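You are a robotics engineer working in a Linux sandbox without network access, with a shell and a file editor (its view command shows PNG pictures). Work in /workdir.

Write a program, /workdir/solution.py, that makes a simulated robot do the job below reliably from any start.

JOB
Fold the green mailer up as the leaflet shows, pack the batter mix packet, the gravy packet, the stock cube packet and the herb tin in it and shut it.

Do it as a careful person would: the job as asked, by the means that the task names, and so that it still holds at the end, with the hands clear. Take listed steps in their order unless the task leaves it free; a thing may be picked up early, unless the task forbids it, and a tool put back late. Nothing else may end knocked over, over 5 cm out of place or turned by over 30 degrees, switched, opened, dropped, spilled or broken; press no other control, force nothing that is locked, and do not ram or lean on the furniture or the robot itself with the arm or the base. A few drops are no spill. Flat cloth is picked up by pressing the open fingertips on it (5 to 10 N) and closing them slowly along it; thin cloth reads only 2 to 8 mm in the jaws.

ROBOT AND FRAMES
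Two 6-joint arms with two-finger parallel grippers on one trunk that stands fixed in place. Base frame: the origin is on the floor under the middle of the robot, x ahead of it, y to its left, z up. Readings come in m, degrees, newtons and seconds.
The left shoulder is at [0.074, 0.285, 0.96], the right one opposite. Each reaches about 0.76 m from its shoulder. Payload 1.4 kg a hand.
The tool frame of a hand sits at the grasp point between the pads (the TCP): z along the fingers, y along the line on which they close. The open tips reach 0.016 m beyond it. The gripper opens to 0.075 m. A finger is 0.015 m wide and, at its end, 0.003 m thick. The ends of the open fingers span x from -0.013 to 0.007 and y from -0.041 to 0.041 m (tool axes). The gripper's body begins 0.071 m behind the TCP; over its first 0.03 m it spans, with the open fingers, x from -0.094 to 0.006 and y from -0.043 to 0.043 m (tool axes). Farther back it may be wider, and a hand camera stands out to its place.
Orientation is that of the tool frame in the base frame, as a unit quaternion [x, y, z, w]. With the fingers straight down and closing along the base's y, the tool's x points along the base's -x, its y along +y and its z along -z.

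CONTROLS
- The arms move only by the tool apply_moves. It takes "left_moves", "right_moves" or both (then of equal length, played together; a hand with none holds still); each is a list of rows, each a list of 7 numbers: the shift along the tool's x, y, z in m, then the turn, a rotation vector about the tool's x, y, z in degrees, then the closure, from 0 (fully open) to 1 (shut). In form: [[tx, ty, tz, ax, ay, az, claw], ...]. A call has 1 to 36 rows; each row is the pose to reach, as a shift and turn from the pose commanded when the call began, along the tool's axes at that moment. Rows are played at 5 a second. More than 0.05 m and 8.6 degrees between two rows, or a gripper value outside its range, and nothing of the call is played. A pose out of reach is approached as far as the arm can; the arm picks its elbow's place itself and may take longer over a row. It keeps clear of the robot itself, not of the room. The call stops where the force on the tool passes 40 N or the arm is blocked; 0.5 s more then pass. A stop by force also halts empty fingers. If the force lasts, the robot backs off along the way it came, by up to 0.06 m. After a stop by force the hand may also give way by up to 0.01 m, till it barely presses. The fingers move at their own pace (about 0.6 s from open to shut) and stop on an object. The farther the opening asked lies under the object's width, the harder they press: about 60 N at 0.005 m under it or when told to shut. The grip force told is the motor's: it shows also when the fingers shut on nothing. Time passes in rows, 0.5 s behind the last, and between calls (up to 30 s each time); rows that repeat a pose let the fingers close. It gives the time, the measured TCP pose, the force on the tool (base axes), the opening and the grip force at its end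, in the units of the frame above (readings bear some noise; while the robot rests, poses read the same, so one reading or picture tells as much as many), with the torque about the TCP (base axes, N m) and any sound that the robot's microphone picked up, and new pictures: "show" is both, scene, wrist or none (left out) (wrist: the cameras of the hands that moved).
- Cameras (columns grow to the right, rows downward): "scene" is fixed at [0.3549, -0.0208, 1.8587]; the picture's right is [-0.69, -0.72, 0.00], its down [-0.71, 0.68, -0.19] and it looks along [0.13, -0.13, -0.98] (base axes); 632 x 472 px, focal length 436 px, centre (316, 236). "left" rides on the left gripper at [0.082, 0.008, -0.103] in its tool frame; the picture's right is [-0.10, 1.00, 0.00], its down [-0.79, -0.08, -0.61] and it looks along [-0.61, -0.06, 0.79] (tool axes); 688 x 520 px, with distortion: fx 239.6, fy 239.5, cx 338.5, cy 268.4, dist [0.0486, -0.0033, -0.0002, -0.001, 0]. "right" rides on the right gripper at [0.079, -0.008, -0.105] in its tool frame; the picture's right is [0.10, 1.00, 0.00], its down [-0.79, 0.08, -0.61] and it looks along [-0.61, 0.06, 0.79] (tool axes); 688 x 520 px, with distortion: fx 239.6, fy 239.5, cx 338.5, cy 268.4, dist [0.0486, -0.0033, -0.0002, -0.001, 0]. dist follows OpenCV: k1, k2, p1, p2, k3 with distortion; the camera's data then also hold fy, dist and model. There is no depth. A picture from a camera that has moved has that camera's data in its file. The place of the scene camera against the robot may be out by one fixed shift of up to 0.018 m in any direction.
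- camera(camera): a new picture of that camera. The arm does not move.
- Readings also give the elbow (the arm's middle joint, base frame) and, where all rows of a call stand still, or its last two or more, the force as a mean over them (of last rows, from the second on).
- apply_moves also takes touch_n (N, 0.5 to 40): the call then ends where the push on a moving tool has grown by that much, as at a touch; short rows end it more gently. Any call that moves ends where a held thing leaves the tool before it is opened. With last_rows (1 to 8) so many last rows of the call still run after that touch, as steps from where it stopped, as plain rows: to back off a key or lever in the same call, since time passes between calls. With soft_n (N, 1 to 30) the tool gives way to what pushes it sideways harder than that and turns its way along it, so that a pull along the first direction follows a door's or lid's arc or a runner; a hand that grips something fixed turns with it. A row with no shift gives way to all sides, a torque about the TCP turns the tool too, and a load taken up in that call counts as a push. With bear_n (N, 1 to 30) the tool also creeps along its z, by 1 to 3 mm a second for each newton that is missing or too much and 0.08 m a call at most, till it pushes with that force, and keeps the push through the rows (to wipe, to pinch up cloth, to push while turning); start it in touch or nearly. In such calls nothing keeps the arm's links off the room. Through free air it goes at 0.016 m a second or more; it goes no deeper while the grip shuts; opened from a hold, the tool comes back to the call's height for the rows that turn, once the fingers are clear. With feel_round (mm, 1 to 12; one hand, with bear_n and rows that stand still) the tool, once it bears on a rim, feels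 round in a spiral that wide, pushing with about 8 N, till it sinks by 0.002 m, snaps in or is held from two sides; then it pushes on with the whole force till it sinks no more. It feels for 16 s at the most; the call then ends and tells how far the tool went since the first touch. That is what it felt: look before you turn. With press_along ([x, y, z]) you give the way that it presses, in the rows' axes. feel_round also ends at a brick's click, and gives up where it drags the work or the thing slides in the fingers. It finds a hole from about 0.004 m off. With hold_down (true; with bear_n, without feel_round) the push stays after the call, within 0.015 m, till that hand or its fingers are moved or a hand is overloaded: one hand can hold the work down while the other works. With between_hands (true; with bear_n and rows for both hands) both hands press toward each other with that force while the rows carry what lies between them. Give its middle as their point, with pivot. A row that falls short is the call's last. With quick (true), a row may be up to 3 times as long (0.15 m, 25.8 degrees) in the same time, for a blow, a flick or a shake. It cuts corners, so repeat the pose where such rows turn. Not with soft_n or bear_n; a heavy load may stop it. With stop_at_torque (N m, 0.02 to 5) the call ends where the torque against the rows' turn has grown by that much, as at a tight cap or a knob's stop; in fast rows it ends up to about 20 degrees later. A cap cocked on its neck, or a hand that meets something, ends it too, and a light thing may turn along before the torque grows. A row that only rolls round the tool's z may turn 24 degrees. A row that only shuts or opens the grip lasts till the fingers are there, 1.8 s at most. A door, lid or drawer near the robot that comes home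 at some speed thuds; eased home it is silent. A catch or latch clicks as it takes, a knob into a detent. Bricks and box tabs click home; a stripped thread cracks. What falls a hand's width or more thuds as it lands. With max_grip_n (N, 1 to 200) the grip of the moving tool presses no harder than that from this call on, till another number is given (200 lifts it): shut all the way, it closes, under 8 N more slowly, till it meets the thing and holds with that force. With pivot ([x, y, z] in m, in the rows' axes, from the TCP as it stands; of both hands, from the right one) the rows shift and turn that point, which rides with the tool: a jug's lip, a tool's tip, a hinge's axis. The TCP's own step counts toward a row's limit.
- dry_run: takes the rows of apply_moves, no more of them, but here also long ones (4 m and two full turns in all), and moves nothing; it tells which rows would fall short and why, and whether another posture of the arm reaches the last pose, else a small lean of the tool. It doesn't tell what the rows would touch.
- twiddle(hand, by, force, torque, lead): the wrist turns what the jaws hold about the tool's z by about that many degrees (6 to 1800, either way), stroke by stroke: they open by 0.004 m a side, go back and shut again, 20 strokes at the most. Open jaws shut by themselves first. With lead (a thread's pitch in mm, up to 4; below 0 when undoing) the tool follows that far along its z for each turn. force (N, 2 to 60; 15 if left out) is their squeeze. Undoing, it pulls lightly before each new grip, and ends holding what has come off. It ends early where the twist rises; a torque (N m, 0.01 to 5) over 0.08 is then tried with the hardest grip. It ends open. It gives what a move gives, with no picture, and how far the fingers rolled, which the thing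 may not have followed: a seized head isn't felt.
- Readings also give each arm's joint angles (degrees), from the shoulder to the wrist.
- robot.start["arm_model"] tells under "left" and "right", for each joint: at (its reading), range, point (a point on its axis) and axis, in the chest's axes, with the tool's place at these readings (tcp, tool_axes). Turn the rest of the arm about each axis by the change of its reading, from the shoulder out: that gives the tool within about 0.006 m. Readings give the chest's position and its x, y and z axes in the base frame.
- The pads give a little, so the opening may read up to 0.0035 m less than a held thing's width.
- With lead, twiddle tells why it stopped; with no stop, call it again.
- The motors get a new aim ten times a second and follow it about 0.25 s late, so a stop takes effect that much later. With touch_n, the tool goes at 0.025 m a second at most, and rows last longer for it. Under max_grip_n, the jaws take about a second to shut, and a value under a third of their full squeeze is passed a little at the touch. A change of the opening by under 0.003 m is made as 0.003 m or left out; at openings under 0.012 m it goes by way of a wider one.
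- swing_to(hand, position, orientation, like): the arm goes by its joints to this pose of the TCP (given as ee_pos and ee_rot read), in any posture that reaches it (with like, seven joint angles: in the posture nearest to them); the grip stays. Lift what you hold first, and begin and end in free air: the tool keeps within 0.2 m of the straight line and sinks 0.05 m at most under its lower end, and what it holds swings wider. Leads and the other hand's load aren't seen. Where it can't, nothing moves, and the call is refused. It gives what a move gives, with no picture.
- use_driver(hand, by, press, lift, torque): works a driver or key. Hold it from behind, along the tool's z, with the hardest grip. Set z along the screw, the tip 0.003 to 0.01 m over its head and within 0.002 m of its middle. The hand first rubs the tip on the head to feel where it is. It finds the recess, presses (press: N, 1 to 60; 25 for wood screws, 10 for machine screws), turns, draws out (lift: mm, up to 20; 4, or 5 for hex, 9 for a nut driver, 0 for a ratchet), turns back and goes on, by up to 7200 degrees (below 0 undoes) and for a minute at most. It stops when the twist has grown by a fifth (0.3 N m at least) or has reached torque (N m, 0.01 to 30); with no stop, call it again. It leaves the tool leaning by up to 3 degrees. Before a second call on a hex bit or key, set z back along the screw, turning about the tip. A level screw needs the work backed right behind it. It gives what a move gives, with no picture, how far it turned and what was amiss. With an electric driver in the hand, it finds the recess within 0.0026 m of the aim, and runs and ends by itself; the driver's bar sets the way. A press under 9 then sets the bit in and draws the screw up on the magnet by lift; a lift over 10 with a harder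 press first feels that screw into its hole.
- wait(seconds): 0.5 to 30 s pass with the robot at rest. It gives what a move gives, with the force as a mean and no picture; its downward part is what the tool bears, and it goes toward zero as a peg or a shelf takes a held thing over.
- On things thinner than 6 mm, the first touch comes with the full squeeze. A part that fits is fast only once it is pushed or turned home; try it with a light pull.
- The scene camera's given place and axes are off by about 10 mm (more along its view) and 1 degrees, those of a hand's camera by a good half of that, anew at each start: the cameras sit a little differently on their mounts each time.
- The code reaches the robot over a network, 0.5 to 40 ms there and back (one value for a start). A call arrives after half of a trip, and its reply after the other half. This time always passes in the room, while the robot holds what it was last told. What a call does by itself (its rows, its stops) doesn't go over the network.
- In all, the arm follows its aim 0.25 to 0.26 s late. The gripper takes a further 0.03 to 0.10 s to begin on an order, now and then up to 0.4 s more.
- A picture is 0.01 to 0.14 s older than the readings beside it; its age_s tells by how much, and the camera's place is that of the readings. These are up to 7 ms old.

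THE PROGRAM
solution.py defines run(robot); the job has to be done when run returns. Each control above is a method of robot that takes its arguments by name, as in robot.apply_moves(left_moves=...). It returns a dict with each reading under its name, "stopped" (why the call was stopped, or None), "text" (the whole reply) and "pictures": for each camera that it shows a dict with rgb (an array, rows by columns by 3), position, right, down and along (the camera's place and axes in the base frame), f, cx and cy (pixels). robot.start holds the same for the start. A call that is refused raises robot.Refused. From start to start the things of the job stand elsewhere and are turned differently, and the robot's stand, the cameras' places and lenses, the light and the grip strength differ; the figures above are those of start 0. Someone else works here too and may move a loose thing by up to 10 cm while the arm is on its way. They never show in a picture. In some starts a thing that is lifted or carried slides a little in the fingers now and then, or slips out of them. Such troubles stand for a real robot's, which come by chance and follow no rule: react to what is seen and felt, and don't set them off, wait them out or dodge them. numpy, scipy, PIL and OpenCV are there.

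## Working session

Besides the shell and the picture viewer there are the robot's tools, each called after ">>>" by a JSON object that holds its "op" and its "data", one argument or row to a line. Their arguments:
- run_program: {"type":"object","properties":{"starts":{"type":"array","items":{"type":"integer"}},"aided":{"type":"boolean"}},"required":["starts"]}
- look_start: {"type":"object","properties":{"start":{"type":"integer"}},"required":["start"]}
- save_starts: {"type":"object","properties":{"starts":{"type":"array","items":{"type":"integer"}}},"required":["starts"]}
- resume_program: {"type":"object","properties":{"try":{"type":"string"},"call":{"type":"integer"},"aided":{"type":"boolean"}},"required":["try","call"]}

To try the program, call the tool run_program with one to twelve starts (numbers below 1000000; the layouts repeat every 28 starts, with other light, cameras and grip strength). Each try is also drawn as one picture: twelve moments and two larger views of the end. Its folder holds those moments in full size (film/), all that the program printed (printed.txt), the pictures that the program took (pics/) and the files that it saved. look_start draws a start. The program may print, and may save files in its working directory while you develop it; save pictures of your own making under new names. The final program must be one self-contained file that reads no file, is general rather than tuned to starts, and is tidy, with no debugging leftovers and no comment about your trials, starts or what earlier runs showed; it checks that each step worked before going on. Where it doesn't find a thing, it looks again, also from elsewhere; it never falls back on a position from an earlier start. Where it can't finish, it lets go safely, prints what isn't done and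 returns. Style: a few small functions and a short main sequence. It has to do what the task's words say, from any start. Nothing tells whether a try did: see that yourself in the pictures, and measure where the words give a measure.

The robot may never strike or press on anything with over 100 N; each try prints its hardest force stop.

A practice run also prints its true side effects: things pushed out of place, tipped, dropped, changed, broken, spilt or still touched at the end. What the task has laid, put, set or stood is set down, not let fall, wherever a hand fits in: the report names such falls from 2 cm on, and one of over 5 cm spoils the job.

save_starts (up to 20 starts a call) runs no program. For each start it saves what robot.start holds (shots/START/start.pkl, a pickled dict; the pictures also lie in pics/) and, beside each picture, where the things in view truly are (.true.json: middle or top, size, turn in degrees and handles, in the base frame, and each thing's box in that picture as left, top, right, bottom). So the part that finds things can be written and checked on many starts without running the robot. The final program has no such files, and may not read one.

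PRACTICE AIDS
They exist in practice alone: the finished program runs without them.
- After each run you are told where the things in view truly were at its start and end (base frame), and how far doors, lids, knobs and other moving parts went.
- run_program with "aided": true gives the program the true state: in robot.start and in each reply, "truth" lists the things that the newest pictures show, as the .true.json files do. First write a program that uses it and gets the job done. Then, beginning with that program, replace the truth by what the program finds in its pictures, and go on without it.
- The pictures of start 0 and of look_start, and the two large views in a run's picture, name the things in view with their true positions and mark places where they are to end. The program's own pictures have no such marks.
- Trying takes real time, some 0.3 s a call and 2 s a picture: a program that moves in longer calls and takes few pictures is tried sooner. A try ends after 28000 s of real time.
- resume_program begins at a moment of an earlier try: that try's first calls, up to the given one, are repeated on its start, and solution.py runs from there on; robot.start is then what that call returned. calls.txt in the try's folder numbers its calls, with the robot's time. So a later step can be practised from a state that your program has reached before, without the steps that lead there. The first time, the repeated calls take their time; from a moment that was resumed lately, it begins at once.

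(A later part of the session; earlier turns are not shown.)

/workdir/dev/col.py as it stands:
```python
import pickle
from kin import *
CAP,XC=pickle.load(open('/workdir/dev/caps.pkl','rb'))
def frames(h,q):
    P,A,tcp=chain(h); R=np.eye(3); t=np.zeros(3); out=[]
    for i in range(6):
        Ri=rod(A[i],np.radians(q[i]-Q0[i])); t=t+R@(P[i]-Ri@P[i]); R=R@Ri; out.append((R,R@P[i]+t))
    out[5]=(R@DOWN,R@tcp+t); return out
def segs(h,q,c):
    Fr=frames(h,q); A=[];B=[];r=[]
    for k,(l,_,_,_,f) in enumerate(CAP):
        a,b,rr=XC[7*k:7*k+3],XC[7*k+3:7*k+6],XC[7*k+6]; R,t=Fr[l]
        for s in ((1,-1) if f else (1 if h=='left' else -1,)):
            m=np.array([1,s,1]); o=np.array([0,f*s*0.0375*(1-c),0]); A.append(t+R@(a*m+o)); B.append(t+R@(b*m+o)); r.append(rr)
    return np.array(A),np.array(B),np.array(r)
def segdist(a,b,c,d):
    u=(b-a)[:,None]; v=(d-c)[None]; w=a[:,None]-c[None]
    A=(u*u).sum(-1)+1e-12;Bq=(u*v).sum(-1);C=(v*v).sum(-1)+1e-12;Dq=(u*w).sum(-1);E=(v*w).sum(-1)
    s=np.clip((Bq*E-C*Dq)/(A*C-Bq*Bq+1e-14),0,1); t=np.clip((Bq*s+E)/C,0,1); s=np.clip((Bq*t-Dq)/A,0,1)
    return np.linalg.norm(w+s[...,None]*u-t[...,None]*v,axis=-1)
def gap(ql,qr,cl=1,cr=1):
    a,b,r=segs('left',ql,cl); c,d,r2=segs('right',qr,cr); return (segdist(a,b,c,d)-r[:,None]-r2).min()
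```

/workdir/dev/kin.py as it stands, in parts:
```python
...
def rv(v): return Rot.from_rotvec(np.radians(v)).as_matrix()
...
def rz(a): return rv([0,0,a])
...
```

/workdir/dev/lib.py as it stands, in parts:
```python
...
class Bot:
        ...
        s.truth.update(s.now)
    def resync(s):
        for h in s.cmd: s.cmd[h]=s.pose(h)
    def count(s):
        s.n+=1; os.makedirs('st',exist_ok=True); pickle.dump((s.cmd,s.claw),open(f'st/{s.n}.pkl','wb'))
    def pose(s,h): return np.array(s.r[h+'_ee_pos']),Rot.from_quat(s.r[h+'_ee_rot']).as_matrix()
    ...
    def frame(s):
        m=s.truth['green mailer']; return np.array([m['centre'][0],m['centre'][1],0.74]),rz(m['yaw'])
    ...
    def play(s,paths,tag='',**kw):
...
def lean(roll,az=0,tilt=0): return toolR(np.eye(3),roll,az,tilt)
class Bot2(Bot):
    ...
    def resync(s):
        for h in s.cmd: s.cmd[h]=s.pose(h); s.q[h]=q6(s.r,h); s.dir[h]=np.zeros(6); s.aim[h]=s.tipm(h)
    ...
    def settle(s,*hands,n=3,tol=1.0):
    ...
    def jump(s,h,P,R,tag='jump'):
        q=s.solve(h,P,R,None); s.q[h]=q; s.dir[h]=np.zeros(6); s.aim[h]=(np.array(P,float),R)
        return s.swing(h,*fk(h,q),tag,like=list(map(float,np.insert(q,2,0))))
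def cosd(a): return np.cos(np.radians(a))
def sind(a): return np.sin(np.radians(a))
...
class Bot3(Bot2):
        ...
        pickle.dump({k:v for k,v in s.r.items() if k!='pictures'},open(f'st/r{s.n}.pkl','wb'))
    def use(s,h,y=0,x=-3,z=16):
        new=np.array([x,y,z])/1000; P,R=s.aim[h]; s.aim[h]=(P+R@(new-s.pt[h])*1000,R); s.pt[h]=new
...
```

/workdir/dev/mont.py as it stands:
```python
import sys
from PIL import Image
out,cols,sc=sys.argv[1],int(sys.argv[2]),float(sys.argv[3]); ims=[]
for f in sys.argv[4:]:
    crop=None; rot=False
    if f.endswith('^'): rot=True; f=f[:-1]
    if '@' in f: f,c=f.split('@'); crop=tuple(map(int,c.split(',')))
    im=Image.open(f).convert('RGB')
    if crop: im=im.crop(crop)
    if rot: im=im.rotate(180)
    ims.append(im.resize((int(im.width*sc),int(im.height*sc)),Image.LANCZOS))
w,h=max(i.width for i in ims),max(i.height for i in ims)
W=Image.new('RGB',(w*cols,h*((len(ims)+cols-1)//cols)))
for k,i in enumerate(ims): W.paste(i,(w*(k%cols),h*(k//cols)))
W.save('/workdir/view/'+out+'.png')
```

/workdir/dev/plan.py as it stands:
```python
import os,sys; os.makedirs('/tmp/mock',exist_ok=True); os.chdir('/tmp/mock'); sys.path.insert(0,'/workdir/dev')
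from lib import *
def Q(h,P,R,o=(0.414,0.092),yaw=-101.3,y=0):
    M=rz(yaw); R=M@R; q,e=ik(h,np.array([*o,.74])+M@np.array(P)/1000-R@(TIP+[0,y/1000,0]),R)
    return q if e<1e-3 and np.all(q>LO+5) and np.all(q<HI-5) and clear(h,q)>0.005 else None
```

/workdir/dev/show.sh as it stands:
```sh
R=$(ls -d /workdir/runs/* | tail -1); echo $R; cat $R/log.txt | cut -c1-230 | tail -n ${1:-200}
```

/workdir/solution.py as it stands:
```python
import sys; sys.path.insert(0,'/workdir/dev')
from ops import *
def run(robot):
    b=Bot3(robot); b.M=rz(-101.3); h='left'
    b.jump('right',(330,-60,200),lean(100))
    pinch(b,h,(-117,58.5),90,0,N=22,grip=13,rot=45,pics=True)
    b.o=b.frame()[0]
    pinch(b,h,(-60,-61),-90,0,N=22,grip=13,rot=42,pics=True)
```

```bash
cd /workdir; cat > /tmp/a.py <<'E'
import sys; sys.path.insert(0,'/workdir/dev')
from plan import *
def hd(a): return np.array([cosd(a),sind(a),0])
def maxrot(h,A,d,roll,xl,**k):
    s=1 if abs((roll+90-d+180)%360-180)<1 else -1
    ax=np.cross(hd(d),[0,0,1]); R0=rv(hd(d)*xl)@lean(roll)
    for a in range(-5,70,5):
        if Q(h,(*A,2),rv(ax*a)@R0,y=-s*37.5,**k) is None: return a-5
    return 65
for X in(-60,0,60,90):
    print(X,[(xl,maxrot('left',(X,-61),-90,0,xl),maxrot('right',(X,-61),-90,180,xl)) for xl in(-20,-10,0,10,20)])
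E
python3 /tmp/a.py
```

```text
-60 [(-20, 30, 20), (-10, 35, -5), (0, 35, -10), (10, 35, -10), (20, 35, -10)]
0 [(-20, 25, 40), (-10, 30, 25), (0, 35, 5), (10, 35, -10), (20, 40, -10)]
60 [(-20, 20, 50), (-10, 25, 35), (0, 30, 25), (10, 35, 10), (20, 35, -10)]
90 [(-20, 15, 50), (-10, 20, 40), (0, 30, 30), (10, 30, 20), (20, 35, 0)]
```

```bash
cd /workdir; sed -i 's/pinch(b,h,(-60,-61),-90,0,N=22,grip=13,rot=42,pics=True)/pinch(b,h,(-40,-61),-90,0,N=22,grip=13,rot=36,pics=True)/' solution.py; python3 dev/mock.py 21; grep '!' /tmp/mock/log.txt
```

```text
mock done 37 calls 41 s
```

>>> {"op": "run_program", "data": {
  "starts": [21],
  "aided": true
}}

```text
start 21: the program crashed; ended at 52 s after 34 calls; force stops 1, the hardest at 40 N; side effects: kit box is still touched; kit box front is still touched; picture: runs/033_start21/film.png
truly, at the start (base frame, m): green mailer middle [0.414, 0.092, 0.741], turned -101.0 degrees; batter mix packet middle [0.533, -0.244, 0.755], turned -33.0 degrees; green mailer inside top [0.418, 0.091, 0.743], turned -101.0 degrees; gravy packet middle [0.489, -0.304, 0.754], turned -38.0 degrees; stock cube packet middle [0.445, -0.363, 0.753], turned -34.0 degrees; herb tin middle [0.401, -0.423, 0.754], turned -39.0 degrees; green mailer right front ear middle [0.291, -0.021, 0.741], turned to -0.0 degrees (shut 90.0, open 0.0); green mailer front wall middle [0.317, 0.112, 0.741], turned to 0.0 degrees (shut 90.0, open 0.0); green mailer right outer wall middle [0.386, -0.046, 0.741], turned to 0.0 degrees (shut 90.0, open 0.0); green mailer right wall top middle [0.378, -0.081, 0.741], turned to 0.0 degrees (shut 90.0, open 0.0); green mailer right inner wall middle [0.371, -0.116, 0.741], turned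 to 0.0 degrees (shut 90.0, open 0.0); green mailer right back ear middle [0.483, -0.06, 0.741], turned to 0.0 degrees (shut 90.0, open 0.0); small steel tray middle [0.469, -0.331, 0.746], turned -36.0 degrees; green mailer left front ear middle [0.345, 0.243, 0.741], turned to -0.0 degrees (shut 90.0, open 0.0); green mailer back wall middle [0.511, 0.072, 0.741], turned to -0.0 degrees (shut 90.0, open 0.0); green mailer left outer wall middle [0.442, 0.23, 0.741], turned to 0.0 degrees (shut 90.0, open 0.0)
truly, at the end (base frame, m): green mailer middle [0.417, 0.091, 0.742], turned -102.0 degrees; batter mix packet middle [0.533, -0.244, 0.755], turned -33.0 degrees; green mailer inside top [0.421, 0.091, 0.743], turned -102.0 degrees; gravy packet middle [0.489, -0.304, 0.754], turned -38.0 degrees; stock cube packet middle [0.445, -0.363, 0.753], turned -34.0 degrees; herb tin middle [0.401, -0.423, 0.754], turned -39.0 degrees; green mailer front wall middle [0.321, 0.112, 0.748], turned to 11.0 degrees (shut 90.0, open 0.0); green mailer left front ear middle [0.35, 0.244, 0.747], turned to 0.1 degrees (shut 90.0, open 0.0); green mailer left outer wall middle [0.446, 0.229, 0.742], turned to 0.4 degrees (shut 90.0, open 0.0); green mailer right front ear middle [0.294, -0.02, 0.747], turned to 0.0 degrees (shut 90.0, open 0.0); green mailer back wall middle [0.514, 0.071, 0.742], turned to 0.0 degrees (shut 90.0, open 0.0); green mailer left inner wall middle [0.461, 0.299, 0.742], turned to 0.1 degrees (shut 90.0, open 0.0); green mailer right outer wall middle [0.388, -0.047, 0.742], turned to 0.1 degrees (shut 90.0, open 0.0); green mailer left back ear middle [0.541, 0.203, 0.742], turned to 0.0 degrees (shut 90.0, open 0.0); green mailer right wall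 top middle [0.38, -0.082, 0.742], turned to -0.0 degrees (shut 90.0, open 0.0); green mailer right inner wall middle [0.373, -0.116, 0.742], turned to -0.0 degrees (shut 90.0, open 0.0)
truly, parts that move: green mailer right front ear turns from 90 (shut) to 0 (open) degrees: -0 at the start, -0 to -0 on the way, 0 at the end; green mailer front wall turns from 90 (shut) to 0 (open) degrees: 0 at the start, 0 to 35.4 on the way, 11 at the end; green mailer right outer wall turns from 90 (shut) to 0 (open) degrees: 0 at the start, 0 to 0.1 on the way, 0.1 at the end; green mailer right wall top turns from 90 (shut) to 0 (open) degrees: 0 at the start, 0 to 0 on the way, -0 at the end; green mailer right inner wall turns from 90 (shut) to 0 (open) degrees: 0 at the start, 0 to 0 on the way, -0 at the end; green mailer right back ear turns from 90 (shut) to 0 (open) degrees: 0 at the start, 0 to 0 on the way, 0 at the end; green mailer left front ear turns from 90 (shut) to 0 (open) degrees: -0 at the start, -0 to 0.1 on the way, 0.1 at the end; green mailer back wall turns from 90 (shut) to 0 (open) degrees: -0 at the start, -0 to 11.2 on the way, 0 at the end
Traceback (most recent call last):
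  File "solution.py", line 8, in run
    pinch(b,h,(-40,-61),-90,0,N=22,grip=13,rot=36,pics=True)
    ~~~~~^^^^^^^^^^^^^^^^^^^^^^^^^^^^^^^^^^^^^^^^^^^^^^^^^^^
  File "/workdir/dev/ops.py", line 21, in pinch
    mv('unload',None,None,None,(0,0,0),fstep=5,hold=0)
    ~~^^^^^^^^^^^^^^^^^^^^^^^^^^^^^^^^^^^^^^^^^^^^^^^^
  File "/workdir/dev/ops.py", line 8, in <lambda>
    mv=lambda tag,*w,**k:b.mv(tag,**{h:w if len(w)>1 else w[0]},**k)
                         ~~~~^^^^^^^^^^^^^^^^^^^^^^^^^^^^^^^^^^^^^^^
  File "/workdir/dev/lib.py", line 212, in mv
    return s.play(rows,tag,**kw)
           ~~~~~~^^^^^^^^^^^^^^^
  File "/workdir/dev/lib.py", line 47, in play
    r=s.robot.apply_moves(**args,**kw); s.upd(r)
Refused: row 1 steps farther than a row can; nothing moved
```

```bash
cd /workdir; dev/show.sh
```

```text
/workdir/runs/033_start21
#1 jump | r(336 -64.7 200.5) e(6 -5 0) r(-2 -1 2) F(-1 2 0) g75 | M(0 0 1 y0 t0)   
#2 jump | l(-119 58.9 97.9) e(-2 0 6) r(2 1 5) F(0 -4 -2) g75 | M(0 0 1 y0 t0)   
#3 over | l(-120 56.1 20.2) e(-3 -2 -2) r(0 0 1) F(0 0 0) g75 | M(0 0 1 y0 t0)   
#4 low | l(-120 58.0 9.6) e(-3 0 1) r(0 0 1) F(0 0 1) g75 | M(0 0 1 y0 t0)   
#5 settle | l(-119 56.0 6.7) e(-2 -3 -2) r(0 0 0) F(-1 -3 0) g75 | M(0 -1 2 y0 t0)   
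#6 settle | l(-117 56.4 6.3) e(0 -2 -3) r(0 0 0) F(-1 -3 0) g75 | M(0 -1 2 y0 t0)   
#7 down | l(-117 57.1 4.2) e(0 -1 2) r(0 0 0) F(0 -1 2) g75 | M(0 -1 2 y0 t0)   
#8 press | l(-116 73.9 0.9) e(1 -2 0) r(-1 0 0) F(0 -9 26) g74 | M(0 -1 2 y0 t0)   
#9 pic left p8 | 
#10 close | l(-116 74.3 0.9) e(1 -2 0) r(0 0 0) F(1 -1 27) g72 | M(0 0 2 y0 t0)   
#11 rot9 | l(-117 54.6 3.0) e(0 -5 1) r(-1 0 0) F(0 1 21) g72 | M(0 0 2 y0 t0) B=11.2 LBe=10.1  
#12 rot21 | l(-117 47.1 1.3) e(0 -13 -1) r(-2 0 0) F(1 -3 23) g58 | M(0 0 2 y-1 t0) B=0.3 Lid=-0.4 Tuck=0.3  
#13 rot33 | l(-118 41.8 -1.8) e(-1 -18 -4) r(-4 0 0) F(1 -3 23) g55 | M(0 0 2 y-1 t0) B=0.3 Lid=-0.4  
#14 rot45 | l(-120 39.6 -6.8) e(-3 -20 -9) r(-4 1 0) F(1 -8 27) g54 | M(1 0 2 y-1 t0) B=0.3 Lid=-0.4  
#15 pic left p14 | B=0.3 Lid=-0.4
#16 open | l(-121 46.7 -0.7) e(-4 -13 -3) r(-2 2 1) F(0 -6 27) g74 | M(1 1 2 y-1 t0) B=0.3 Lid=-0.4  
#17 unload | l(-120 57.4 9.0) e(-3 -2 7) r(1 2 0) F(1 -1 3) g75 | M(-0 1 2 y-1 t0) B=0.2 Lid=-0.3  
#18 up | l(-115 82.5 37.8) e(2 13 6) r(3 0 0) F(0 -2 2) g75 | M(0 3 1 y-1 t0) Lid=-0.2 Tuck=0.3 LT=0.4  
#19 up | l(-115 68.3 78.9) e(2 -2 -3) r(0 0 0) F(0 -3 1) g75 | M(0 3 1 y-1 t0) Lid=-0.2 Tuck=0.3 LT=0.4  
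#20 jump | l(-43 -70.7 83.7) e(-3 -10 -8) r(-3 1 -1) F(0 3 0) g75 | M(0 0 1 y-1 t0) LT=0.4  
#21 over | l(-40 -63.8 19.8) e(0 -3 -2) r(-1 0 0) F(0 0 0) g75 | M(0 0 1 y-1 t0) LT=0.4  
#22 low | l(-39 -61.9 8.7) e(1 -1 0) r(0 0 0) F(-1 -1 1) g75 | M(0 0 1 y-1 t0) LT=0.4  
#23 settle | l(-40 -60.9 8.2) e(0 0 -1) r(0 0 0) F(0 0 0) g75 | M(0 0 1 y-1 t0) LT=0.4  
#24 down | l(-40 -61.0 7.9) e(0 0 6) r(0 0 0) F(0 -1 9) g75 | M(0 0 1 y-1 t0) LT=0.4  
#25 press | l(-42 -84.8 2.1) e(-2 -6 1) r(-2 0 0) F(0 3 29) g75 | M(0 0 1 y-1 t0) LT=0.4  
#26 pic left p25 | LT=0.4
#27 close | l(-42 -85.2 1.9) e(-2 -7 1) r(-2 0 0) F(0 -3 30) g66 | M(-1 -2 2 y-1 t0) LT=0.4  
#28 rot9 | l(-41 -67.6 6.2) e(-1 -2 4) r(0 2 0) F(2 -4 28) g66 | M(-1 -2 1 y-1 t0) F=11.6 LT=0.4  
#29 rot21 | l(-39 -65.8 6.6) e(1 0 5) r(0 1 0) F(1 -3 29) g65 | M(-1 -2 1 y-1 t0) F=23.7 LT=0.4  
#30 rot33 | l(-38 -63.7 6.6) e(2 2 5) r(0 1 0) F(0 -3 26) g64 | M(-1 -2 1 y-1 t0) F=35.4 LT=0.4  
#31 rot36 | l(-38 -65.7 8.7) e(0 0 0) r(0 0 0) F(1 1 3) g61 | M(0 0 2 y-1 t0) F=11 LO=0.4 LT=0.4 STOP stopped in row 2 (left hand): the force on the tool passed its limit at 40 N (the readings are from after the stop); the command
#32 pic left p31 | F=11 LO=0.4 LT=0.4
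#33 open | l(-37 -66.4 10.1) e(1 -1 1) r(0 0 0) F(0 0 1) g74 | M(0 0 2 y-1 t0) F=11 LO=0.4 LT=0.4  
   IK! left [-38. -66.   9.] 0.0 [ 30.  62.  68.  88.  79. -74.]
   IK! left [-38. -66.   9.] 0.0 [ 30.  62.  68.  88.  79. -74.]
   IK! left [-38. -66.   9.] 0.0 [ 30.  62.  68.  88.  79. -74.]
   IK! left [-38. -66.   9.] 0.0 [ 30.  62.  68.  88.  79. -74.]
   IK! left [-38. -66.   9.] 0.0 [ 30.  62.  68.  88.  79. -74.]
```

```bash
cd /workdir; python3 dev/mont.py a 2 1.6 runs/033_start21/p8.png@130,100,560,400^ runs/033_start21/p14.png@130,100,560,400^ runs/033_start21/p25.png@130,100,560,400^ runs/033_start21/p31.png@130,100,560,400^
```

```text
(no output)
```

View /workdir/view/a.png

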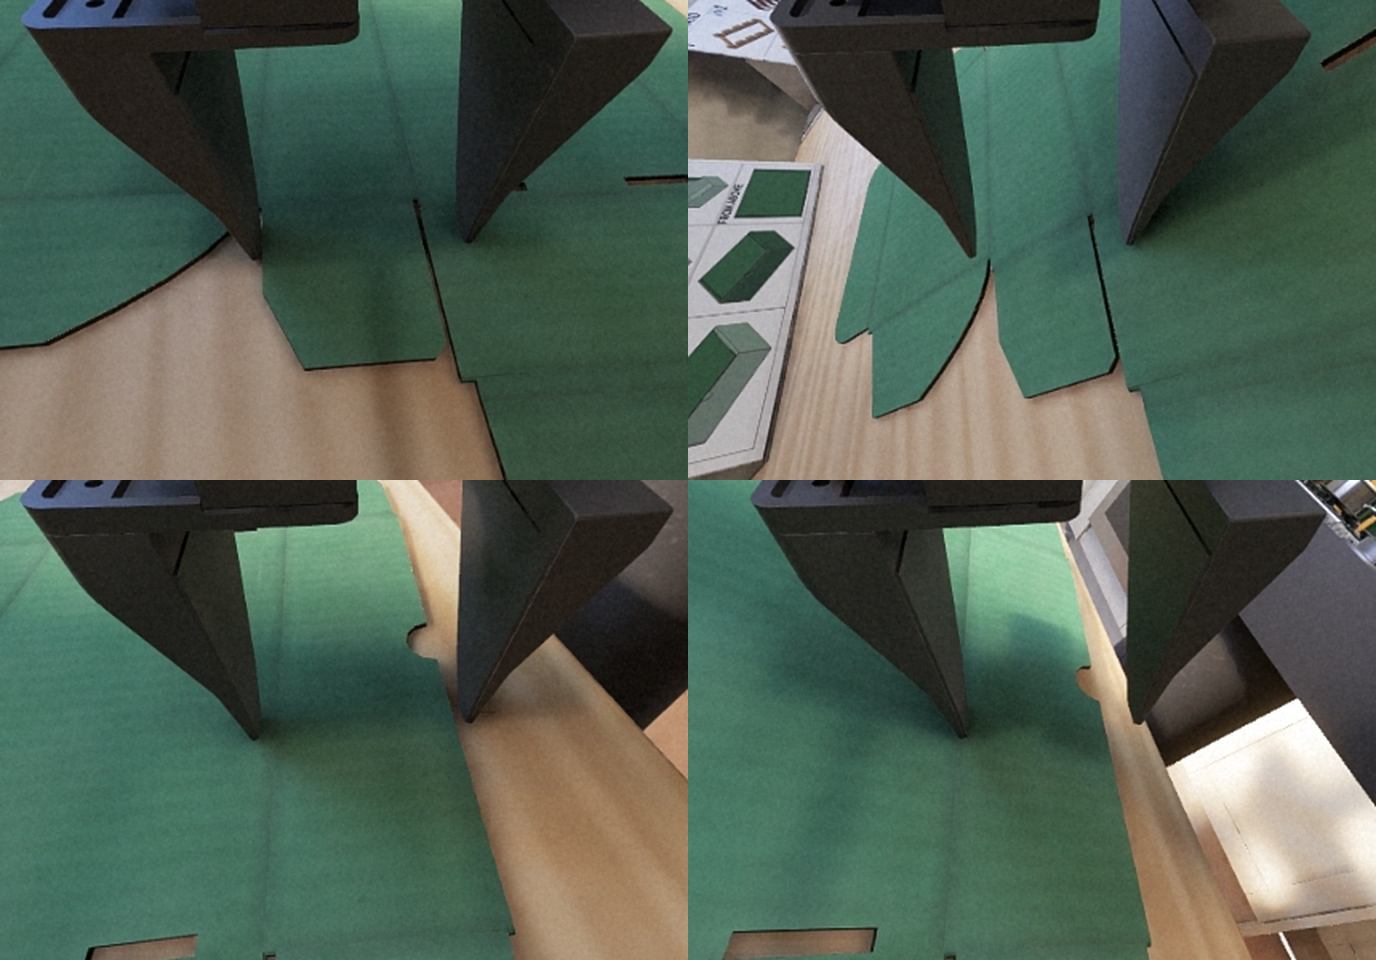

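```bash
cd /workdir; python3 - <<'E'
s=open('dev/lib.py').read()
s=s.replace("""    def use(s,h,y=0,x=-3,z=16):""","""    def resync(s):
        Bot2.resync(s)
        for h in s.F: s.F[h]=np.zeros(3)
    def use(s,h,y=0,x=-3,z=16):""")
open('dev/lib.py','w').write(s)
E
cat > dev/ops.py <<'E'
from lib import *
def hd(a): return np.array([cosd(a),sind(a),0])
class Pinch:
    def __init__(p,b,h,A,d,roll,xl=0):
        p.b,p.h,p.d=b,h,d; p.s=1 if abs((roll+90-d+180)%360-180)<1 else -1
        p.ax=np.cross(hd(d),[0,0,1]); p.R0=rv(hd(d)*xl)@lean(roll); p.A=np.array([*A,2.0])
    def R(p,a): return rv(p.ax*a)@p.R0
    def mv(p,tag,*w,**k): return p.b.mv(tag,**{p.h:w if len(w)>1 else w[0]},**k)
    def gap(p): return p.b.r[p.h+'_finger_gap']*1000
    def start(p,N=14,grip=8):
        b,h,A=p.b,p.h,p.A; b.use(h,-p.s*37.5)
        if np.linalg.norm(b.aim[h][0][:2]-A[:2])>30 or Rot.from_matrix(b.aim[h][1].T@p.R0).magnitude()>0.9: b.jump(h,A+[0,0,90],p.R(-3))
        p.mv('over',A+[0,0,22],p.R(-3),0); p.mv('low',A+[0,0,10],None,None,step=6); b.settle(h,n=2)
        p.mv('down',A+[0,0,1],None,None,step=3)
        b.use(h,-p.s*20); p.mv('press',None,None,None,(0,0,-N),fstep=3)
        b.play({h:[(*b.cmd[h],1)]*7},'close',max_grip_n=grip); p.anchor()
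    def anchor(p):
        b,h=p.b,p.h; b.pt[h]=np.array([-3,-p.s*p.gap()/2,16])/1000; b.aim[h]=(p.A,b.aim[h][1])
    def turn(p,a): p.mv(f'rot{a}',None,p.R(a),1,turn=3)
    def leave(p,a=0):
        b,h=p.b,p.h; b.play({h:[(*b.cmd[h],0)]*3},'open')
        p.mv('unload',None,None,None,(0,0,0),fstep=5,hold=0)
        p.mv('up',b.aim[h][0]+[0,0,30]+hd(p.d)*10,p.R(a*.6),None,hold=0); p.mv('up',b.aim[h][0]+[0,0,50],p.R(0),None)
E
cat > solution.py <<'E'
import sys; sys.path.insert(0,'/workdir/dev')
from ops import *
def run(robot):
    b=Bot3(robot); b.M=rz(-101.3); h='left'
    b.jump('right',(330,-60,200),lean(100))
    p=Pinch(b,h,(-171,0),180,90); p.start(14,9); p.turn(12); p.turn(27); p.turn(10); p.turn(-2)
    for k in range(7):
        p.mv('wig',[(None,rv(hd(180)*x)@p.R(-2),1) for x in(8,-8,0)],turn=6,hold=0); p.anchor()
        if p.gap()<12: break
    p.leave(); b.o=b.frame()[0]
    p=Pinch(b,h,(-40,-61),-90,0); p.start(18,11); p.turn(12); p.turn(27); p.turn(10); p.turn(-2)
    for k in range(7):
        p.mv('wig',[(None,rz(x)@p.R(-2),1) for x in(6,-6,0)],turn=6,hold=0); p.anchor()
        if p.gap()<12: break
    p.leave()
E
python3 dev/mock.py 21; grep '!' /tmp/mock/log.txt
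```

```text
ROW TOO LONG 27 left
mock done 35 calls 43 s
```

>>> {"op": "run_program", "data": {
  "starts": [21],
  "aided": true
}}

```text
start 21: the program ran to its end; ended at 79 s after 47 calls; force stops 0; side effects: none; picture: runs/034_start21/film.png
truly, at the start (base frame, m): green mailer middle [0.414, 0.092, 0.741], turned -101.0 degrees; batter mix packet middle [0.533, -0.244, 0.755], turned -33.0 degrees; green mailer inside top [0.418, 0.091, 0.743], turned -101.0 degrees; gravy packet middle [0.489, -0.304, 0.754], turned -38.0 degrees; stock cube packet middle [0.445, -0.363, 0.753], turned -34.0 degrees; herb tin middle [0.401, -0.423, 0.754], turned -39.0 degrees; green mailer right front ear middle [0.291, -0.021, 0.741], turned to -0.0 degrees (shut 90.0, open 0.0); green mailer front wall middle [0.317, 0.112, 0.741], turned to 0.0 degrees (shut 90.0, open 0.0); green mailer right outer wall middle [0.386, -0.046, 0.741], turned to 0.0 degrees (shut 90.0, open 0.0); green mailer right wall top middle [0.378, -0.081, 0.741], turned to 0.0 degrees (shut 90.0, open 0.0); green mailer right inner wall middle [0.371, -0.116, 0.741], turned to 0.0 degrees (shut 90.0, open 0.0); green mailer right back ear middle [0.483, -0.06, 0.741], turned to 0.0 degrees (shut 90.0, open 0.0); small steel tray middle [0.469, -0.331, 0.746], turned -36.0 degrees; green mailer left front ear middle [0.345, 0.243, 0.741], turned to -0.0 degrees (shut 90.0, open 0.0); green mailer back wall middle [0.511, 0.072, 0.741], turned to -0.0 degrees (shut 90.0, open 0.0); green mailer left outer wall middle [0.442, 0.23, 0.741], turned to 0.0 degrees (shut 90.0, open 0.0)
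truly, at the end (base frame, m): green mailer middle [0.414, 0.089, 0.742], turned -102.0 degrees; batter mix packet middle [0.533, -0.244, 0.755], turned -33.0 degrees; green mailer inside top [0.418, 0.089, 0.743], turned -102.0 degrees; gravy packet middle [0.489, -0.304, 0.754], turned -38.0 degrees; stock cube packet middle [0.445, -0.363, 0.753], turned -34.0 degrees; herb tin middle [0.401, -0.423, 0.754], turned -39.0 degrees; green mailer front wall middle [0.318, 0.109, 0.746], turned to 8.1 degrees (shut 90.0, open 0.0); green mailer left front ear middle [0.346, 0.241, 0.746], turned to 0.0 degrees (shut 90.0, open 0.0); green mailer left outer wall middle [0.442, 0.228, 0.742], turned to 0.1 degrees (shut 90.0, open 0.0); green mailer right front ear middle [0.292, -0.023, 0.746], turned to 0.1 degrees (shut 90.0, open 0.0); green mailer left wall top middle [0.45, 0.263, 0.742], turned to -0.6 degrees (shut 90.0, open 0.0); green mailer right outer wall middle [0.386, -0.049, 0.742], turned to 0.1 degrees (shut 90.0, open 0.0); green mailer back wall middle [0.512, 0.07, 0.742], turned to -0.1 degrees (shut 90.0, open 0.0); green mailer left inner wall middle [0.457, 0.297, 0.744], turned to 4.6 degrees (shut 90.0, open 0.0); green mailer left back ear middle [0.537, 0.202, 0.742], turned to 0.0 degrees (shut 90.0, open 0.0); green mailer right inner wall middle [0.372, -0.118, 0.742], turned to 0.0 degrees (shut 90.0, open 0.0)
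truly, parts that move: green mailer right front ear turns from 90 (shut) to 0 (open) degrees: -0 at the start, -0 to 0.1 on the way, 0.1 at the end; green mailer front wall turns from 90 (shut) to 0 (open) degrees: 0 at the start, 0 to 31.1 on the way, 8.1 at the end; green mailer right outer wall turns from 90 (shut) to 0 (open) degrees: 0 at the start, 0 to 0.1 on the way, 0.1 at the end; green mailer right wall top turns from 90 (shut) to 0 (open) degrees: 0 at the start, 0 to 0 on the way, 0 at the end; green mailer right inner wall turns from 90 (shut) to 0 (open) degrees: 0 at the start, 0 to 0 on the way, 0 at the end; green mailer right back ear turns from 90 (shut) to 0 (open) degrees: 0 at the start, 0 to 0 on the way, 0 at the end; green mailer left front ear turns from 90 (shut) to 0 (open) degrees: -0 at the start, -0 to -0 on the way, 0 at the end; green mailer back wall turns from 90 (shut) to 0 (open) degrees: -0 at the start, -0.6 to -0 on the way, -0.1 at the end
```

```bash
cd /workdir; dev/show.sh | grep -v 'jump\|over\|low\|settle'
```

```text
/workdir/runs/034_start21
#7 down | l(-169 -2.7 6.5) e(2 -3 3) r(-1 0 0) F(0 -1 3) g75 | M(0 0 1 y0 t0)   
#8 press | l(-188 -3.3 3.1) e(0 -3 1) r(-1 1 0) F(2 -3 18) g75 | M(0 0 2 y0 t0)   
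#9 close | l(-188 -3.1 3.1) e(0 -3 1) r(-1 1 0) F(0 -1 18) g69 | M(-2 -0 2 y-1 t0) LT=0.2  
#10 rot12 | l(-173 -3.3 4.5) e(-2 -3 3) r(-1 0 0) F(-1 1 15) g69 | M(-2 -0 2 y-1 t0) LT=7.5 LI=7.4  
#11 rot27 | l(-172 -2.7 3.9) e(-1 -3 2) r(-1 1 0) F(0 -2 18) g64 | M(0 0 2 y-1 t0) LT=8.4 LI=22.7  
#12 rot10 | l(-176 -2.2 3.7) e(-5 -2 2) r(0 1 0) F(-1 0 16) g59 | M(1 0 2 y-1 t0) LT=-0.2 LI=13.4  
#13 rot-2 | l(-177 -2.5 3.5) e(-6 -2 1) r(0 1 0) F(0 -2 18) g59 | M(1 0 2 y-1 t0) LT=-2.9 LI=3.5  
#14 wig | l(-175 -1.9 3.7) e(-4 -2 2) r(-1 1 0) F(1 -3 18) g59 | M(1 0 2 y-1 t0) LT=-3.1 LI=3  
#15 wig | l(-179 -2.1 3.8) e(-8 -2 2) r(0 2 0) F(-1 -2 18) g59 | M(1 0 2 y-1 t0) LT=-2.9 LI=3.4  
#16 wig | l(-179 -2.2 3.8) e(-8 -2 2) r(0 2 0) F(-1 -2 18) g59 | M(1 0 2 y-1 t0) LT=-2.9 LI=3.3  
#17 wig | l(-180 -2.2 3.9) e(-9 -2 2) r(0 2 0) F(-2 -3 17) g59 | M(1 0 2 y-1 t0) LT=-3 LI=3.2  
#18 wig | l(-180 -2.1 3.7) e(-9 -2 2) r(0 2 0) F(-1 -2 18) g59 | M(1 0 2 y-1 t0) LT=-3 LI=3.1  
#19 wig | l(-180 -2.2 3.7) e(-9 -2 2) r(-1 2 0) F(-2 -1 17) g59 | M(1 0 2 y-1 t0) LT=-2.8 LI=3  
#20 wig | l(-180 -2.4 3.7) e(-9 -2 2) r(0 2 0) F(-2 -2 18) g59 | M(1 0 2 y-1 t0) LT=-2.8 LI=3  
#21 open | l(-186 -2.5 4.1) e(-15 -3 2) r(-1 3 0) F(-2 -2 18) g75 | M(1 0 2 y-1 t0) LT=-2.1 LI=3.1  
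#22 unload | l(-183 -2.2 4.8) e(-12 -2 3) r(-1 3 0) F(0 -2 1) g75 | M(2 0 2 y-1 t0) LT=-1.5 LI=4.5  
#23 up | l(-181 -1.4 29.5) e(0 -1 -2) r(0 0 0) F(0 0 0) g75 | M(3 1 2 y0 t0) LT=-0.6 LI=4.5  
#24 up | l(-182 0.6 85.0) e(-1 1 3) r(0 0 0) F(0 -1 -1) g75 | M(3 1 2 y0 t0) LT=-0.6 LI=4.5  
#30 down | l(-40 -60.3 8.1) e(0 1 5) r(0 0 0) F(1 -1 6) g75 | M(0 0 2 y0 t0) LT=-0.6 LI=4.5  
#31 press | l(-40 -79.8 5.9) e(0 -1 4) r(-1 0 0) F(0 2 26) g75 | M(0 0 2 y0 t0) LT=-0.6 LI=4.5  
#32 close | l(-40 -81.4 5.5) e(0 -3 3) r(-1 0 0) F(1 -2 26) g67 | M(-1 -1 2 y0 t0) LT=-0.6 LI=4.6  
#33 rot12 | l(-38 -66.1 6.7) e(2 -5 5) r(-1 1 -1) F(2 -4 24) g67 | M(-1 -1 1 y0 t0) F=15.7 LT=-0.6 LI=4.6  
#34 rot27 | l(-37 -63.4 7.1) e(3 -2 5) r(-1 0 -1) F(1 -3 23) g66 | M(-1 -1 1 y0 t0) F=31.1 LT=-0.6 LI=4.6  
#35 rot10 | l(-37 -68.3 6.7) e(3 -7 5) r(-2 -1 0) F(0 -1 20) g63 | M(-1 -1 2 y0 t0) F=13.6 LT=-0.6 LI=4.6  
#36 rot-2 | l(-38 -69.3 6.1) e(2 -8 4) r(-2 0 0) F(1 -1 22) g64 | M(-1 -1 3 y0 t1) F=2.4 B=-0.6 LT=-0.6 LI=4.6  
#37 wig | l(-40 -69.1 5.6) e(0 -8 4) r(-2 0 -1) F(1 -4 25) g63 | M(-1 -1 2 y0 t0) F=2.4 B=-0.6 LT=-0.6 LI=4.6  
#38 wig | l(-40 -71.1 5.6) e(0 -10 4) r(-2 0 -1) F(1 -4 24) g63 | M(-1 -1 2 y0 t0) F=4 B=-0.6 LT=-0.6 LI=4.6  
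#39 wig | l(-40 -71.5 5.5) e(0 -11 3) r(-2 0 -1) F(0 -4 24) g62 | M(-1 -1 2 y0 t0) F=4.8 B=-0.6 LT=-0.6 LI=4.6  
#40 wig | l(-40 -71.7 5.5) e(0 -11 4) r(-1 0 -1) F(0 -5 25) g62 | M(-1 -1 2 y0 t0) F=4.4 B=-0.6 LT=-0.6 LI=4.6  
#41 wig | l(-40 -71.7 5.7) e(0 -11 4) r(-2 0 -1) F(0 -3 25) g62 | M(-1 -1 2 y0 t0) F=5.8 B=-0.6 LT=-0.6 LI=4.6  
#42 wig | l(-40 -71.7 5.6) e(0 -11 4) r(-2 0 -1) F(0 -5 24) g62 | M(-1 -1 2 y0 t0) F=6.7 B=-0.5 LT=-0.6 LI=4.6  
#43 wig | l(-40 -71.7 5.7) e(0 -11 4) r(-1 0 -1) F(-1 -4 24) g62 | M(-1 -1 2 y0 t0) F=6.6 B=-0.3 LT=-0.6 LI=4.6  
#44 open | l(-40 -77.6 6.1) e(0 -17 4) r(-3 1 -1) F(1 -4 24) g74 | M(-1 -1 2 y0 t0) F=6.6 B=-0.3 LT=-0.6 LI=4.6  
#45 unload | l(-41 -73.2 7.2) e(-1 -12 5) r(-2 1 0) F(0 -3 4) g75 | M(-1 -0 2 y0 t0) F=8 LT=-0.6 LI=4.6  
#46 up | l(-36 -69.0 31.4) e(4 2 -1) r(1 0 0) F(0 -1 0) g75 | M(0 0 2 y-1 t0) F=8.1 LT=-0.6 LI=4.6  
#47 up | l(-38 -70.6 82.5) e(2 0 0) r(1 0 0) F(0 0 0) g75 | M(0 0 2 y-1 t0) F=8.1 LT=-0.6 LI=4.6  
```

```bash
cd /workdir; python3 - <<'E'
s=open('dev/ops.py').read()
s=s.replace("""        b.play({h:[(*b.cmd[h],1)]*7},'close',max_grip_n=grip); p.anchor()""",
"""        p.N,p.grip=N,grip
    def close(p):
        b,h=p.b,p.h
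        b.play({h:[(*b.cmd[h],1)]*6},'close',max_grip_n=p.grip); p.anchor()
        p.mv('lat',None,None,None,-hd(p.d)*p.grip*.35-[0,0,p.N],hold=0)
    def squeeze(p):
        b,h=p.b,p.h; W=[]
        for g in np.linspace(65,5,13):
            W.append((p.A+hd(p.d)*g/2+[0,0,1],p.R(0),1-(g-5)/75))
        b.use(h,0); p.mv('squeeze',W,max_grip_n=p.grip,hold=3)""")
s+='''
def pinch(b,h,A,d,roll,rot,N=14,grip=8,xl=0):
    p=Pinch(b,h,A,d,roll,xl); p.start(N,grip); p.close()
    for a in (rot/2,rot): p.turn(a)
    p.leave(rot); b.o=b.frame()[0]
'''
open('dev/ops.py','w').write(s)
E
cat > solution.py <<'E'
import sys; sys.path.insert(0,'/workdir/dev')
from ops import *
def run(robot):
    b=Bot3(robot); b.M=rz(-101.3); h='left'
    b.jump('right',(330,-60,200),lean(100))
    pinch(b,h,(-171,0),180,90,55)
    pinch(b,h,(-171,0),180,90,45)
    p=Pinch(b,h,(-171,0),180,90); p.start(14,9); p.squeeze()
    b.mv('unload',left=(None,None,None,(0,0,0)),fstep=5)
    b.mv('loose',left=(b.aim[h][0]+[0,0,10],None,0.85),hold=2)
    b.mv('grip',left=(None,None,1),hold=4,max_grip_n=25)
    o=b.M.T@(np.array([.36,.17,.74])-b.o)*1000; P,R=b.aim[h]
    b.mv('drag',left=(o+rz(11.3)@P,rz(11.3)@R,None),step=8,turn=3,hold=2)
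    b.mv('open',left=(None,None,.5),hold=2)
    b.mv('up',left=(b.aim[h][0]+[0,0,100],None,None))
    b.pic('scene','s')
E
python3 dev/mock.py 21; grep '!' /tmp/mock/log.txt
```

```text
ROW TOO LONG 10 left
ROW TOO LONG 24 left
mock done 44 calls 61 s
```

>>> {"op": "run_program", "data": {
  "starts": [21],
  "aided": true
}}

```text
start 21: the program ran to its end; ended at 77 s after 44 calls; force stops 0; side effects: none; picture: runs/035_start21/film.png
truly, at the start (base frame, m): green mailer middle [0.414, 0.092, 0.741], turned -101.0 degrees; batter mix packet middle [0.533, -0.244, 0.755], turned -33.0 degrees; green mailer inside top [0.418, 0.091, 0.743], turned -101.0 degrees; gravy packet middle [0.489, -0.304, 0.754], turned -38.0 degrees; stock cube packet middle [0.445, -0.363, 0.753], turned -34.0 degrees; herb tin middle [0.401, -0.423, 0.754], turned -39.0 degrees; green mailer right front ear middle [0.291, -0.021, 0.741], turned to -0.0 degrees (shut 90.0, open 0.0); green mailer front wall middle [0.317, 0.112, 0.741], turned to 0.0 degrees (shut 90.0, open 0.0); green mailer right outer wall middle [0.386, -0.046, 0.741], turned to 0.0 degrees (shut 90.0, open 0.0); green mailer right wall top middle [0.378, -0.081, 0.741], turned to 0.0 degrees (shut 90.0, open 0.0); green mailer right inner wall middle [0.371, -0.116, 0.741], turned to 0.0 degrees (shut 90.0, open 0.0); green mailer right back ear middle [0.483, -0.06, 0.741], turned to 0.0 degrees (shut 90.0, open 0.0); small steel tray middle [0.469, -0.331, 0.746], turned -36.0 degrees; green mailer left front ear middle [0.345, 0.243, 0.741], turned to -0.0 degrees (shut 90.0, open 0.0); green mailer back wall middle [0.511, 0.072, 0.741], turned to -0.0 degrees (shut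 90.0, open 0.0); green mailer left outer wall middle [0.442, 0.23, 0.741], turned to 0.0 degrees (shut 90.0, open 0.0)
truly, at the end (base frame, m): green mailer middle [0.36, 0.163, 0.742], turned -90.0 degrees; batter mix packet middle [0.533, -0.244, 0.755], turned -33.0 degrees; green mailer inside top [0.364, 0.163, 0.743], turned -90.0 degrees; gravy packet middle [0.489, -0.304, 0.754], turned -38.0 degrees; stock cube packet middle [0.445, -0.363, 0.753], turned -34.0 degrees; herb tin middle [0.401, -0.423, 0.754], turned -39.0 degrees; green mailer left inner wall middle [0.361, 0.357, 0.772], turned to 62.9 degrees (shut 90.0, open 0.0); green mailer left wall top middle [0.361, 0.34, 0.742], turned to 1.3 degrees (shut 90.0, open 0.0); green mailer left outer wall middle [0.361, 0.304, 0.742], turned to 0.7 degrees (shut 90.0, open 0.0); green mailer left front ear middle [0.263, 0.299, 0.742], turned to 0.0 degrees (shut 90.0, open 0.0); green mailer left back ear middle [0.458, 0.297, 0.742], turned to 0.0 degrees (shut 90.0, open 0.0); green mailer front wall middle [0.261, 0.164, 0.742], turned to 0.1 degrees (shut 90.0, open 0.0); green mailer back wall middle [0.459, 0.162, 0.742], turned to -0.0 degrees (shut 90.0, open 0.0); green mailer left lid wing middle [0.558, 0.283, 0.742], turned to 0.0 degrees (shut 90.0, open 0.0); green mailer right inner wall middle [0.358, -0.049, 0.742], turned to 0.0 degrees (shut 90.0, open 0.0); small steel tray middle [0.469, -0.331, 0.746], turned -36.0 degrees
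truly, parts that move: green mailer right front ear turns from 90 (shut) to 0 (open) degrees: -0 at the start, -0 to -0 on the way, -0 at the end; green mailer front wall turns from 90 (shut) to 0 (open) degrees: 0 at the start, 0 to 0.1 on the way, 0.1 at the end; green mailer right outer wall turns from 90 (shut) to 0 (open) degrees: 0 at the start, 0 to 0 on the way, 0 at the end; green mailer right wall top turns from 90 (shut) to 0 (open) degrees: 0 at the start, 0 to 0 on the way, 0 at the end; green mailer right inner wall turns from 90 (shut) to 0 (open) degrees: 0 at the start, 0 to 0 on the way, 0 at the end; green mailer right back ear turns from 90 (shut) to 0 (open) degrees: 0 at the start, 0 to 0 on the way, 0 at the end; green mailer left front ear turns from 90 (shut) to 0 (open) degrees: -0 at the start, -0 to -0 on the way, 0 at the end; green mailer back wall turns from 90 (shut) to 0 (open) degrees: -0 at the start, -0 to 0.1 on the way, -0 at the end
```

```bash
cd /workdir; dev/show.sh | grep -v 'jump\|over\|low\|settle'
```

```text
/workdir/runs/035_start21
#7 down | l(-170 0.3 6.3) e(1 0 3) r(0 0 0) F(0 -2 4) g75 | M(0 0 1 y0 t0)   
#8 press | l(-189 -0.5 3.0) e(-1 -1 1) r(0 1 -1) F(1 -1 18) g75 | M(0 0 2 y0 t0)   
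#9 close | l(-189 -0.3 3.0) e(-1 0 1) r(0 1 -1) F(-1 -1 18) g66 | M(-2 -0 2 y-1 t0)   
#10 lat | l(-174 -0.5 3.7) e(-3 0 2) r(0 1 -1) F(-4 -1 20) g66 | M(-2 -0 2 y-1 t0)   
#11 rot27.5 | l(-174 -0.4 4.4) e(-3 0 2) r(-1 0 -1) F(-3 -2 17) g65 | M(-2 -0 2 y-1 t0) LT=9.8 LI=22.3  
#12 rot55 | l(-173 1.5 3.4) e(-2 1 1) r(-1 0 0) F(-4 -1 16) g58 | M(2 -1 2 y-1 t0) LT=0.9 LI=57.8  
#13 open | l(-176 1.7 8.5) e(-5 2 6) r(-1 2 -1) F(-4 -1 18) g73 | M(3 -0 2 y0 t0) LT=-0.3 LI=24.7  
#14 unload | l(-179 1.7 12.2) e(-8 2 10) r(-1 3 -1) F(0 1 4) g74 | M(3 -0 2 y0 t0) LT=-0.3 LI=24.7  
#15 up | l(-185 0.4 31.2) e(-4 0 -1) r(0 1 1) F(0 3 -1) g75 | M(3 -0 2 y0 t0) LT=-0.3 LI=24.7  
#16 up | l(-181 -5.3 76.0) e(0 -5 -6) r(-1 0 0) F(1 -1 -1) g75 | M(3 -0 2 y0 t0) LT=-0.3 LI=24.7  
#21 down | l(-172 1.4 5.9) e(-1 1 3) r(0 0 0) F(0 0 1) g75 | M(0 0 2 y0 t0) LT=-0.3 LI=24.7  
#22 press | l(-190 1.6 3.2) e(-2 2 1) r(0 1 1) F(3 -1 17) g74 | M(0 0 2 y0 t0) LT=-0.3 LI=24.7  
#23 close | l(-190 1.7 3.2) e(-2 2 1) r(0 1 1) F(2 0 19) g64 | M(-4 -1 2 y0 t0) LT=0.2 LI=24.9  
#24 lat | l(-175 2.0 3.7) e(-4 2 2) r(0 1 0) F(-3 1 20) g64 | M(-4 -1 2 y0 t0) LT=0.3 LI=24.9  
#25 rot22.5 | l(-163 1.4 -1.1) e(8 1 -3) r(1 -1 1) F(-1 0 16) g30 | M(-5 -2 2 y-1 t0) LT=5.9 LI=78.3  
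#26 rot45 | l(-159 2.5 -14.4) e(12 2 -16) r(0 -3 0) F(-2 -1 11) g3 | M(-8 -3 2 y-1 t0) LT=11.7 LI=119.7  
#27 open | l(-182 2.7 8.4) e(-11 3 6) r(-1 4 -1) F(-4 0 16) g74 | M(-8 -3 2 y-1 t0) LT=1.5 LI=62.9  
#28 unload | l(-184 2.7 10.9) e(-13 3 9) r(-1 5 -2) F(0 3 6) g74 | M(-8 -3 2 y-1 t0) LT=1.3 LI=62.8  
#29 up | l(-185 1.0 32.1) e(-4 1 0) r(0 1 1) F(0 2 -1) g75 | M(-4 -3 2 y0 t0) LT=1.3 LI=62.8  
#30 up | l(-182 -2.7 78.8) e(-1 -3 -3) r(-1 0 0) F(0 -1 -1) g75 | M(-4 -3 2 y0 t0) LT=1.3 LI=62.8  
#35 down | l(-172 2.8 5.9) e(-1 3 3) r(1 0 0) F(1 -1 3) g75 | M(0 0 2 y0 t0) LT=1.3 LI=62.8  
#36 press | l(-190 2.1 3.5) e(-1 2 1) r(0 1 0) F(3 -1 16) g75 | M(0 0 2 y0 t0) LT=1.3 LI=62.8  
#37 squeeze | l(-182 2.4 4.4) e(-8 2 1) r(1 1 0) F(-1 2 13) g17 | M(-2 -0 2 y-1 t0) LT=1.6 LI=77.7  
#38 unload | l(-177 2.7 5.7) e(-4 3 3) r(1 1 0) F(-1 1 1) g2 | M(-1 1 1 y0 t0) LT=2.7 LI=87.4  
#39 loose | l(-176 -3.7 7.0) e(-3 -4 -6) r(-1 1 0) F(-1 0 0) g12 | M(5 -1 2 y1 t0) LO=0.9 LT=2.3 LI=77  
#40 grip | l(-175 -3.5 7.7) e(-1 -3 -5) r(-1 0 0) F(0 0 0) g2 | M(3 -3 2 y0 t0) LO=1.5 LT=4.4 LI=84.2  
#41 drag | l(-234 -98.2 10.4) e(1 1 -3) r(0 0 0) F(0 1 -2) g2 | M(-60 -64 2 y10 t0) LO=3.2 LT=4.2 LI=82  
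#42 open | l(-235 -98.5 10.1) e(1 1 -3) r(0 0 0) F(0 2 -2) g37 | M(-60 -64 2 y10 t0) LO=1.2 LT=1.6 LI=68.8  
#43 up | l(-236 -98.6 112.4) e(0 1 -1) r(0 0 0) F(1 0 -1) g37 | M(-59 -64 2 y11 t0) LO=0.7 LT=1.3 LI=62.9  
#44 pic scene s | LO=0.7 LT=1.3 LI=62.9
```

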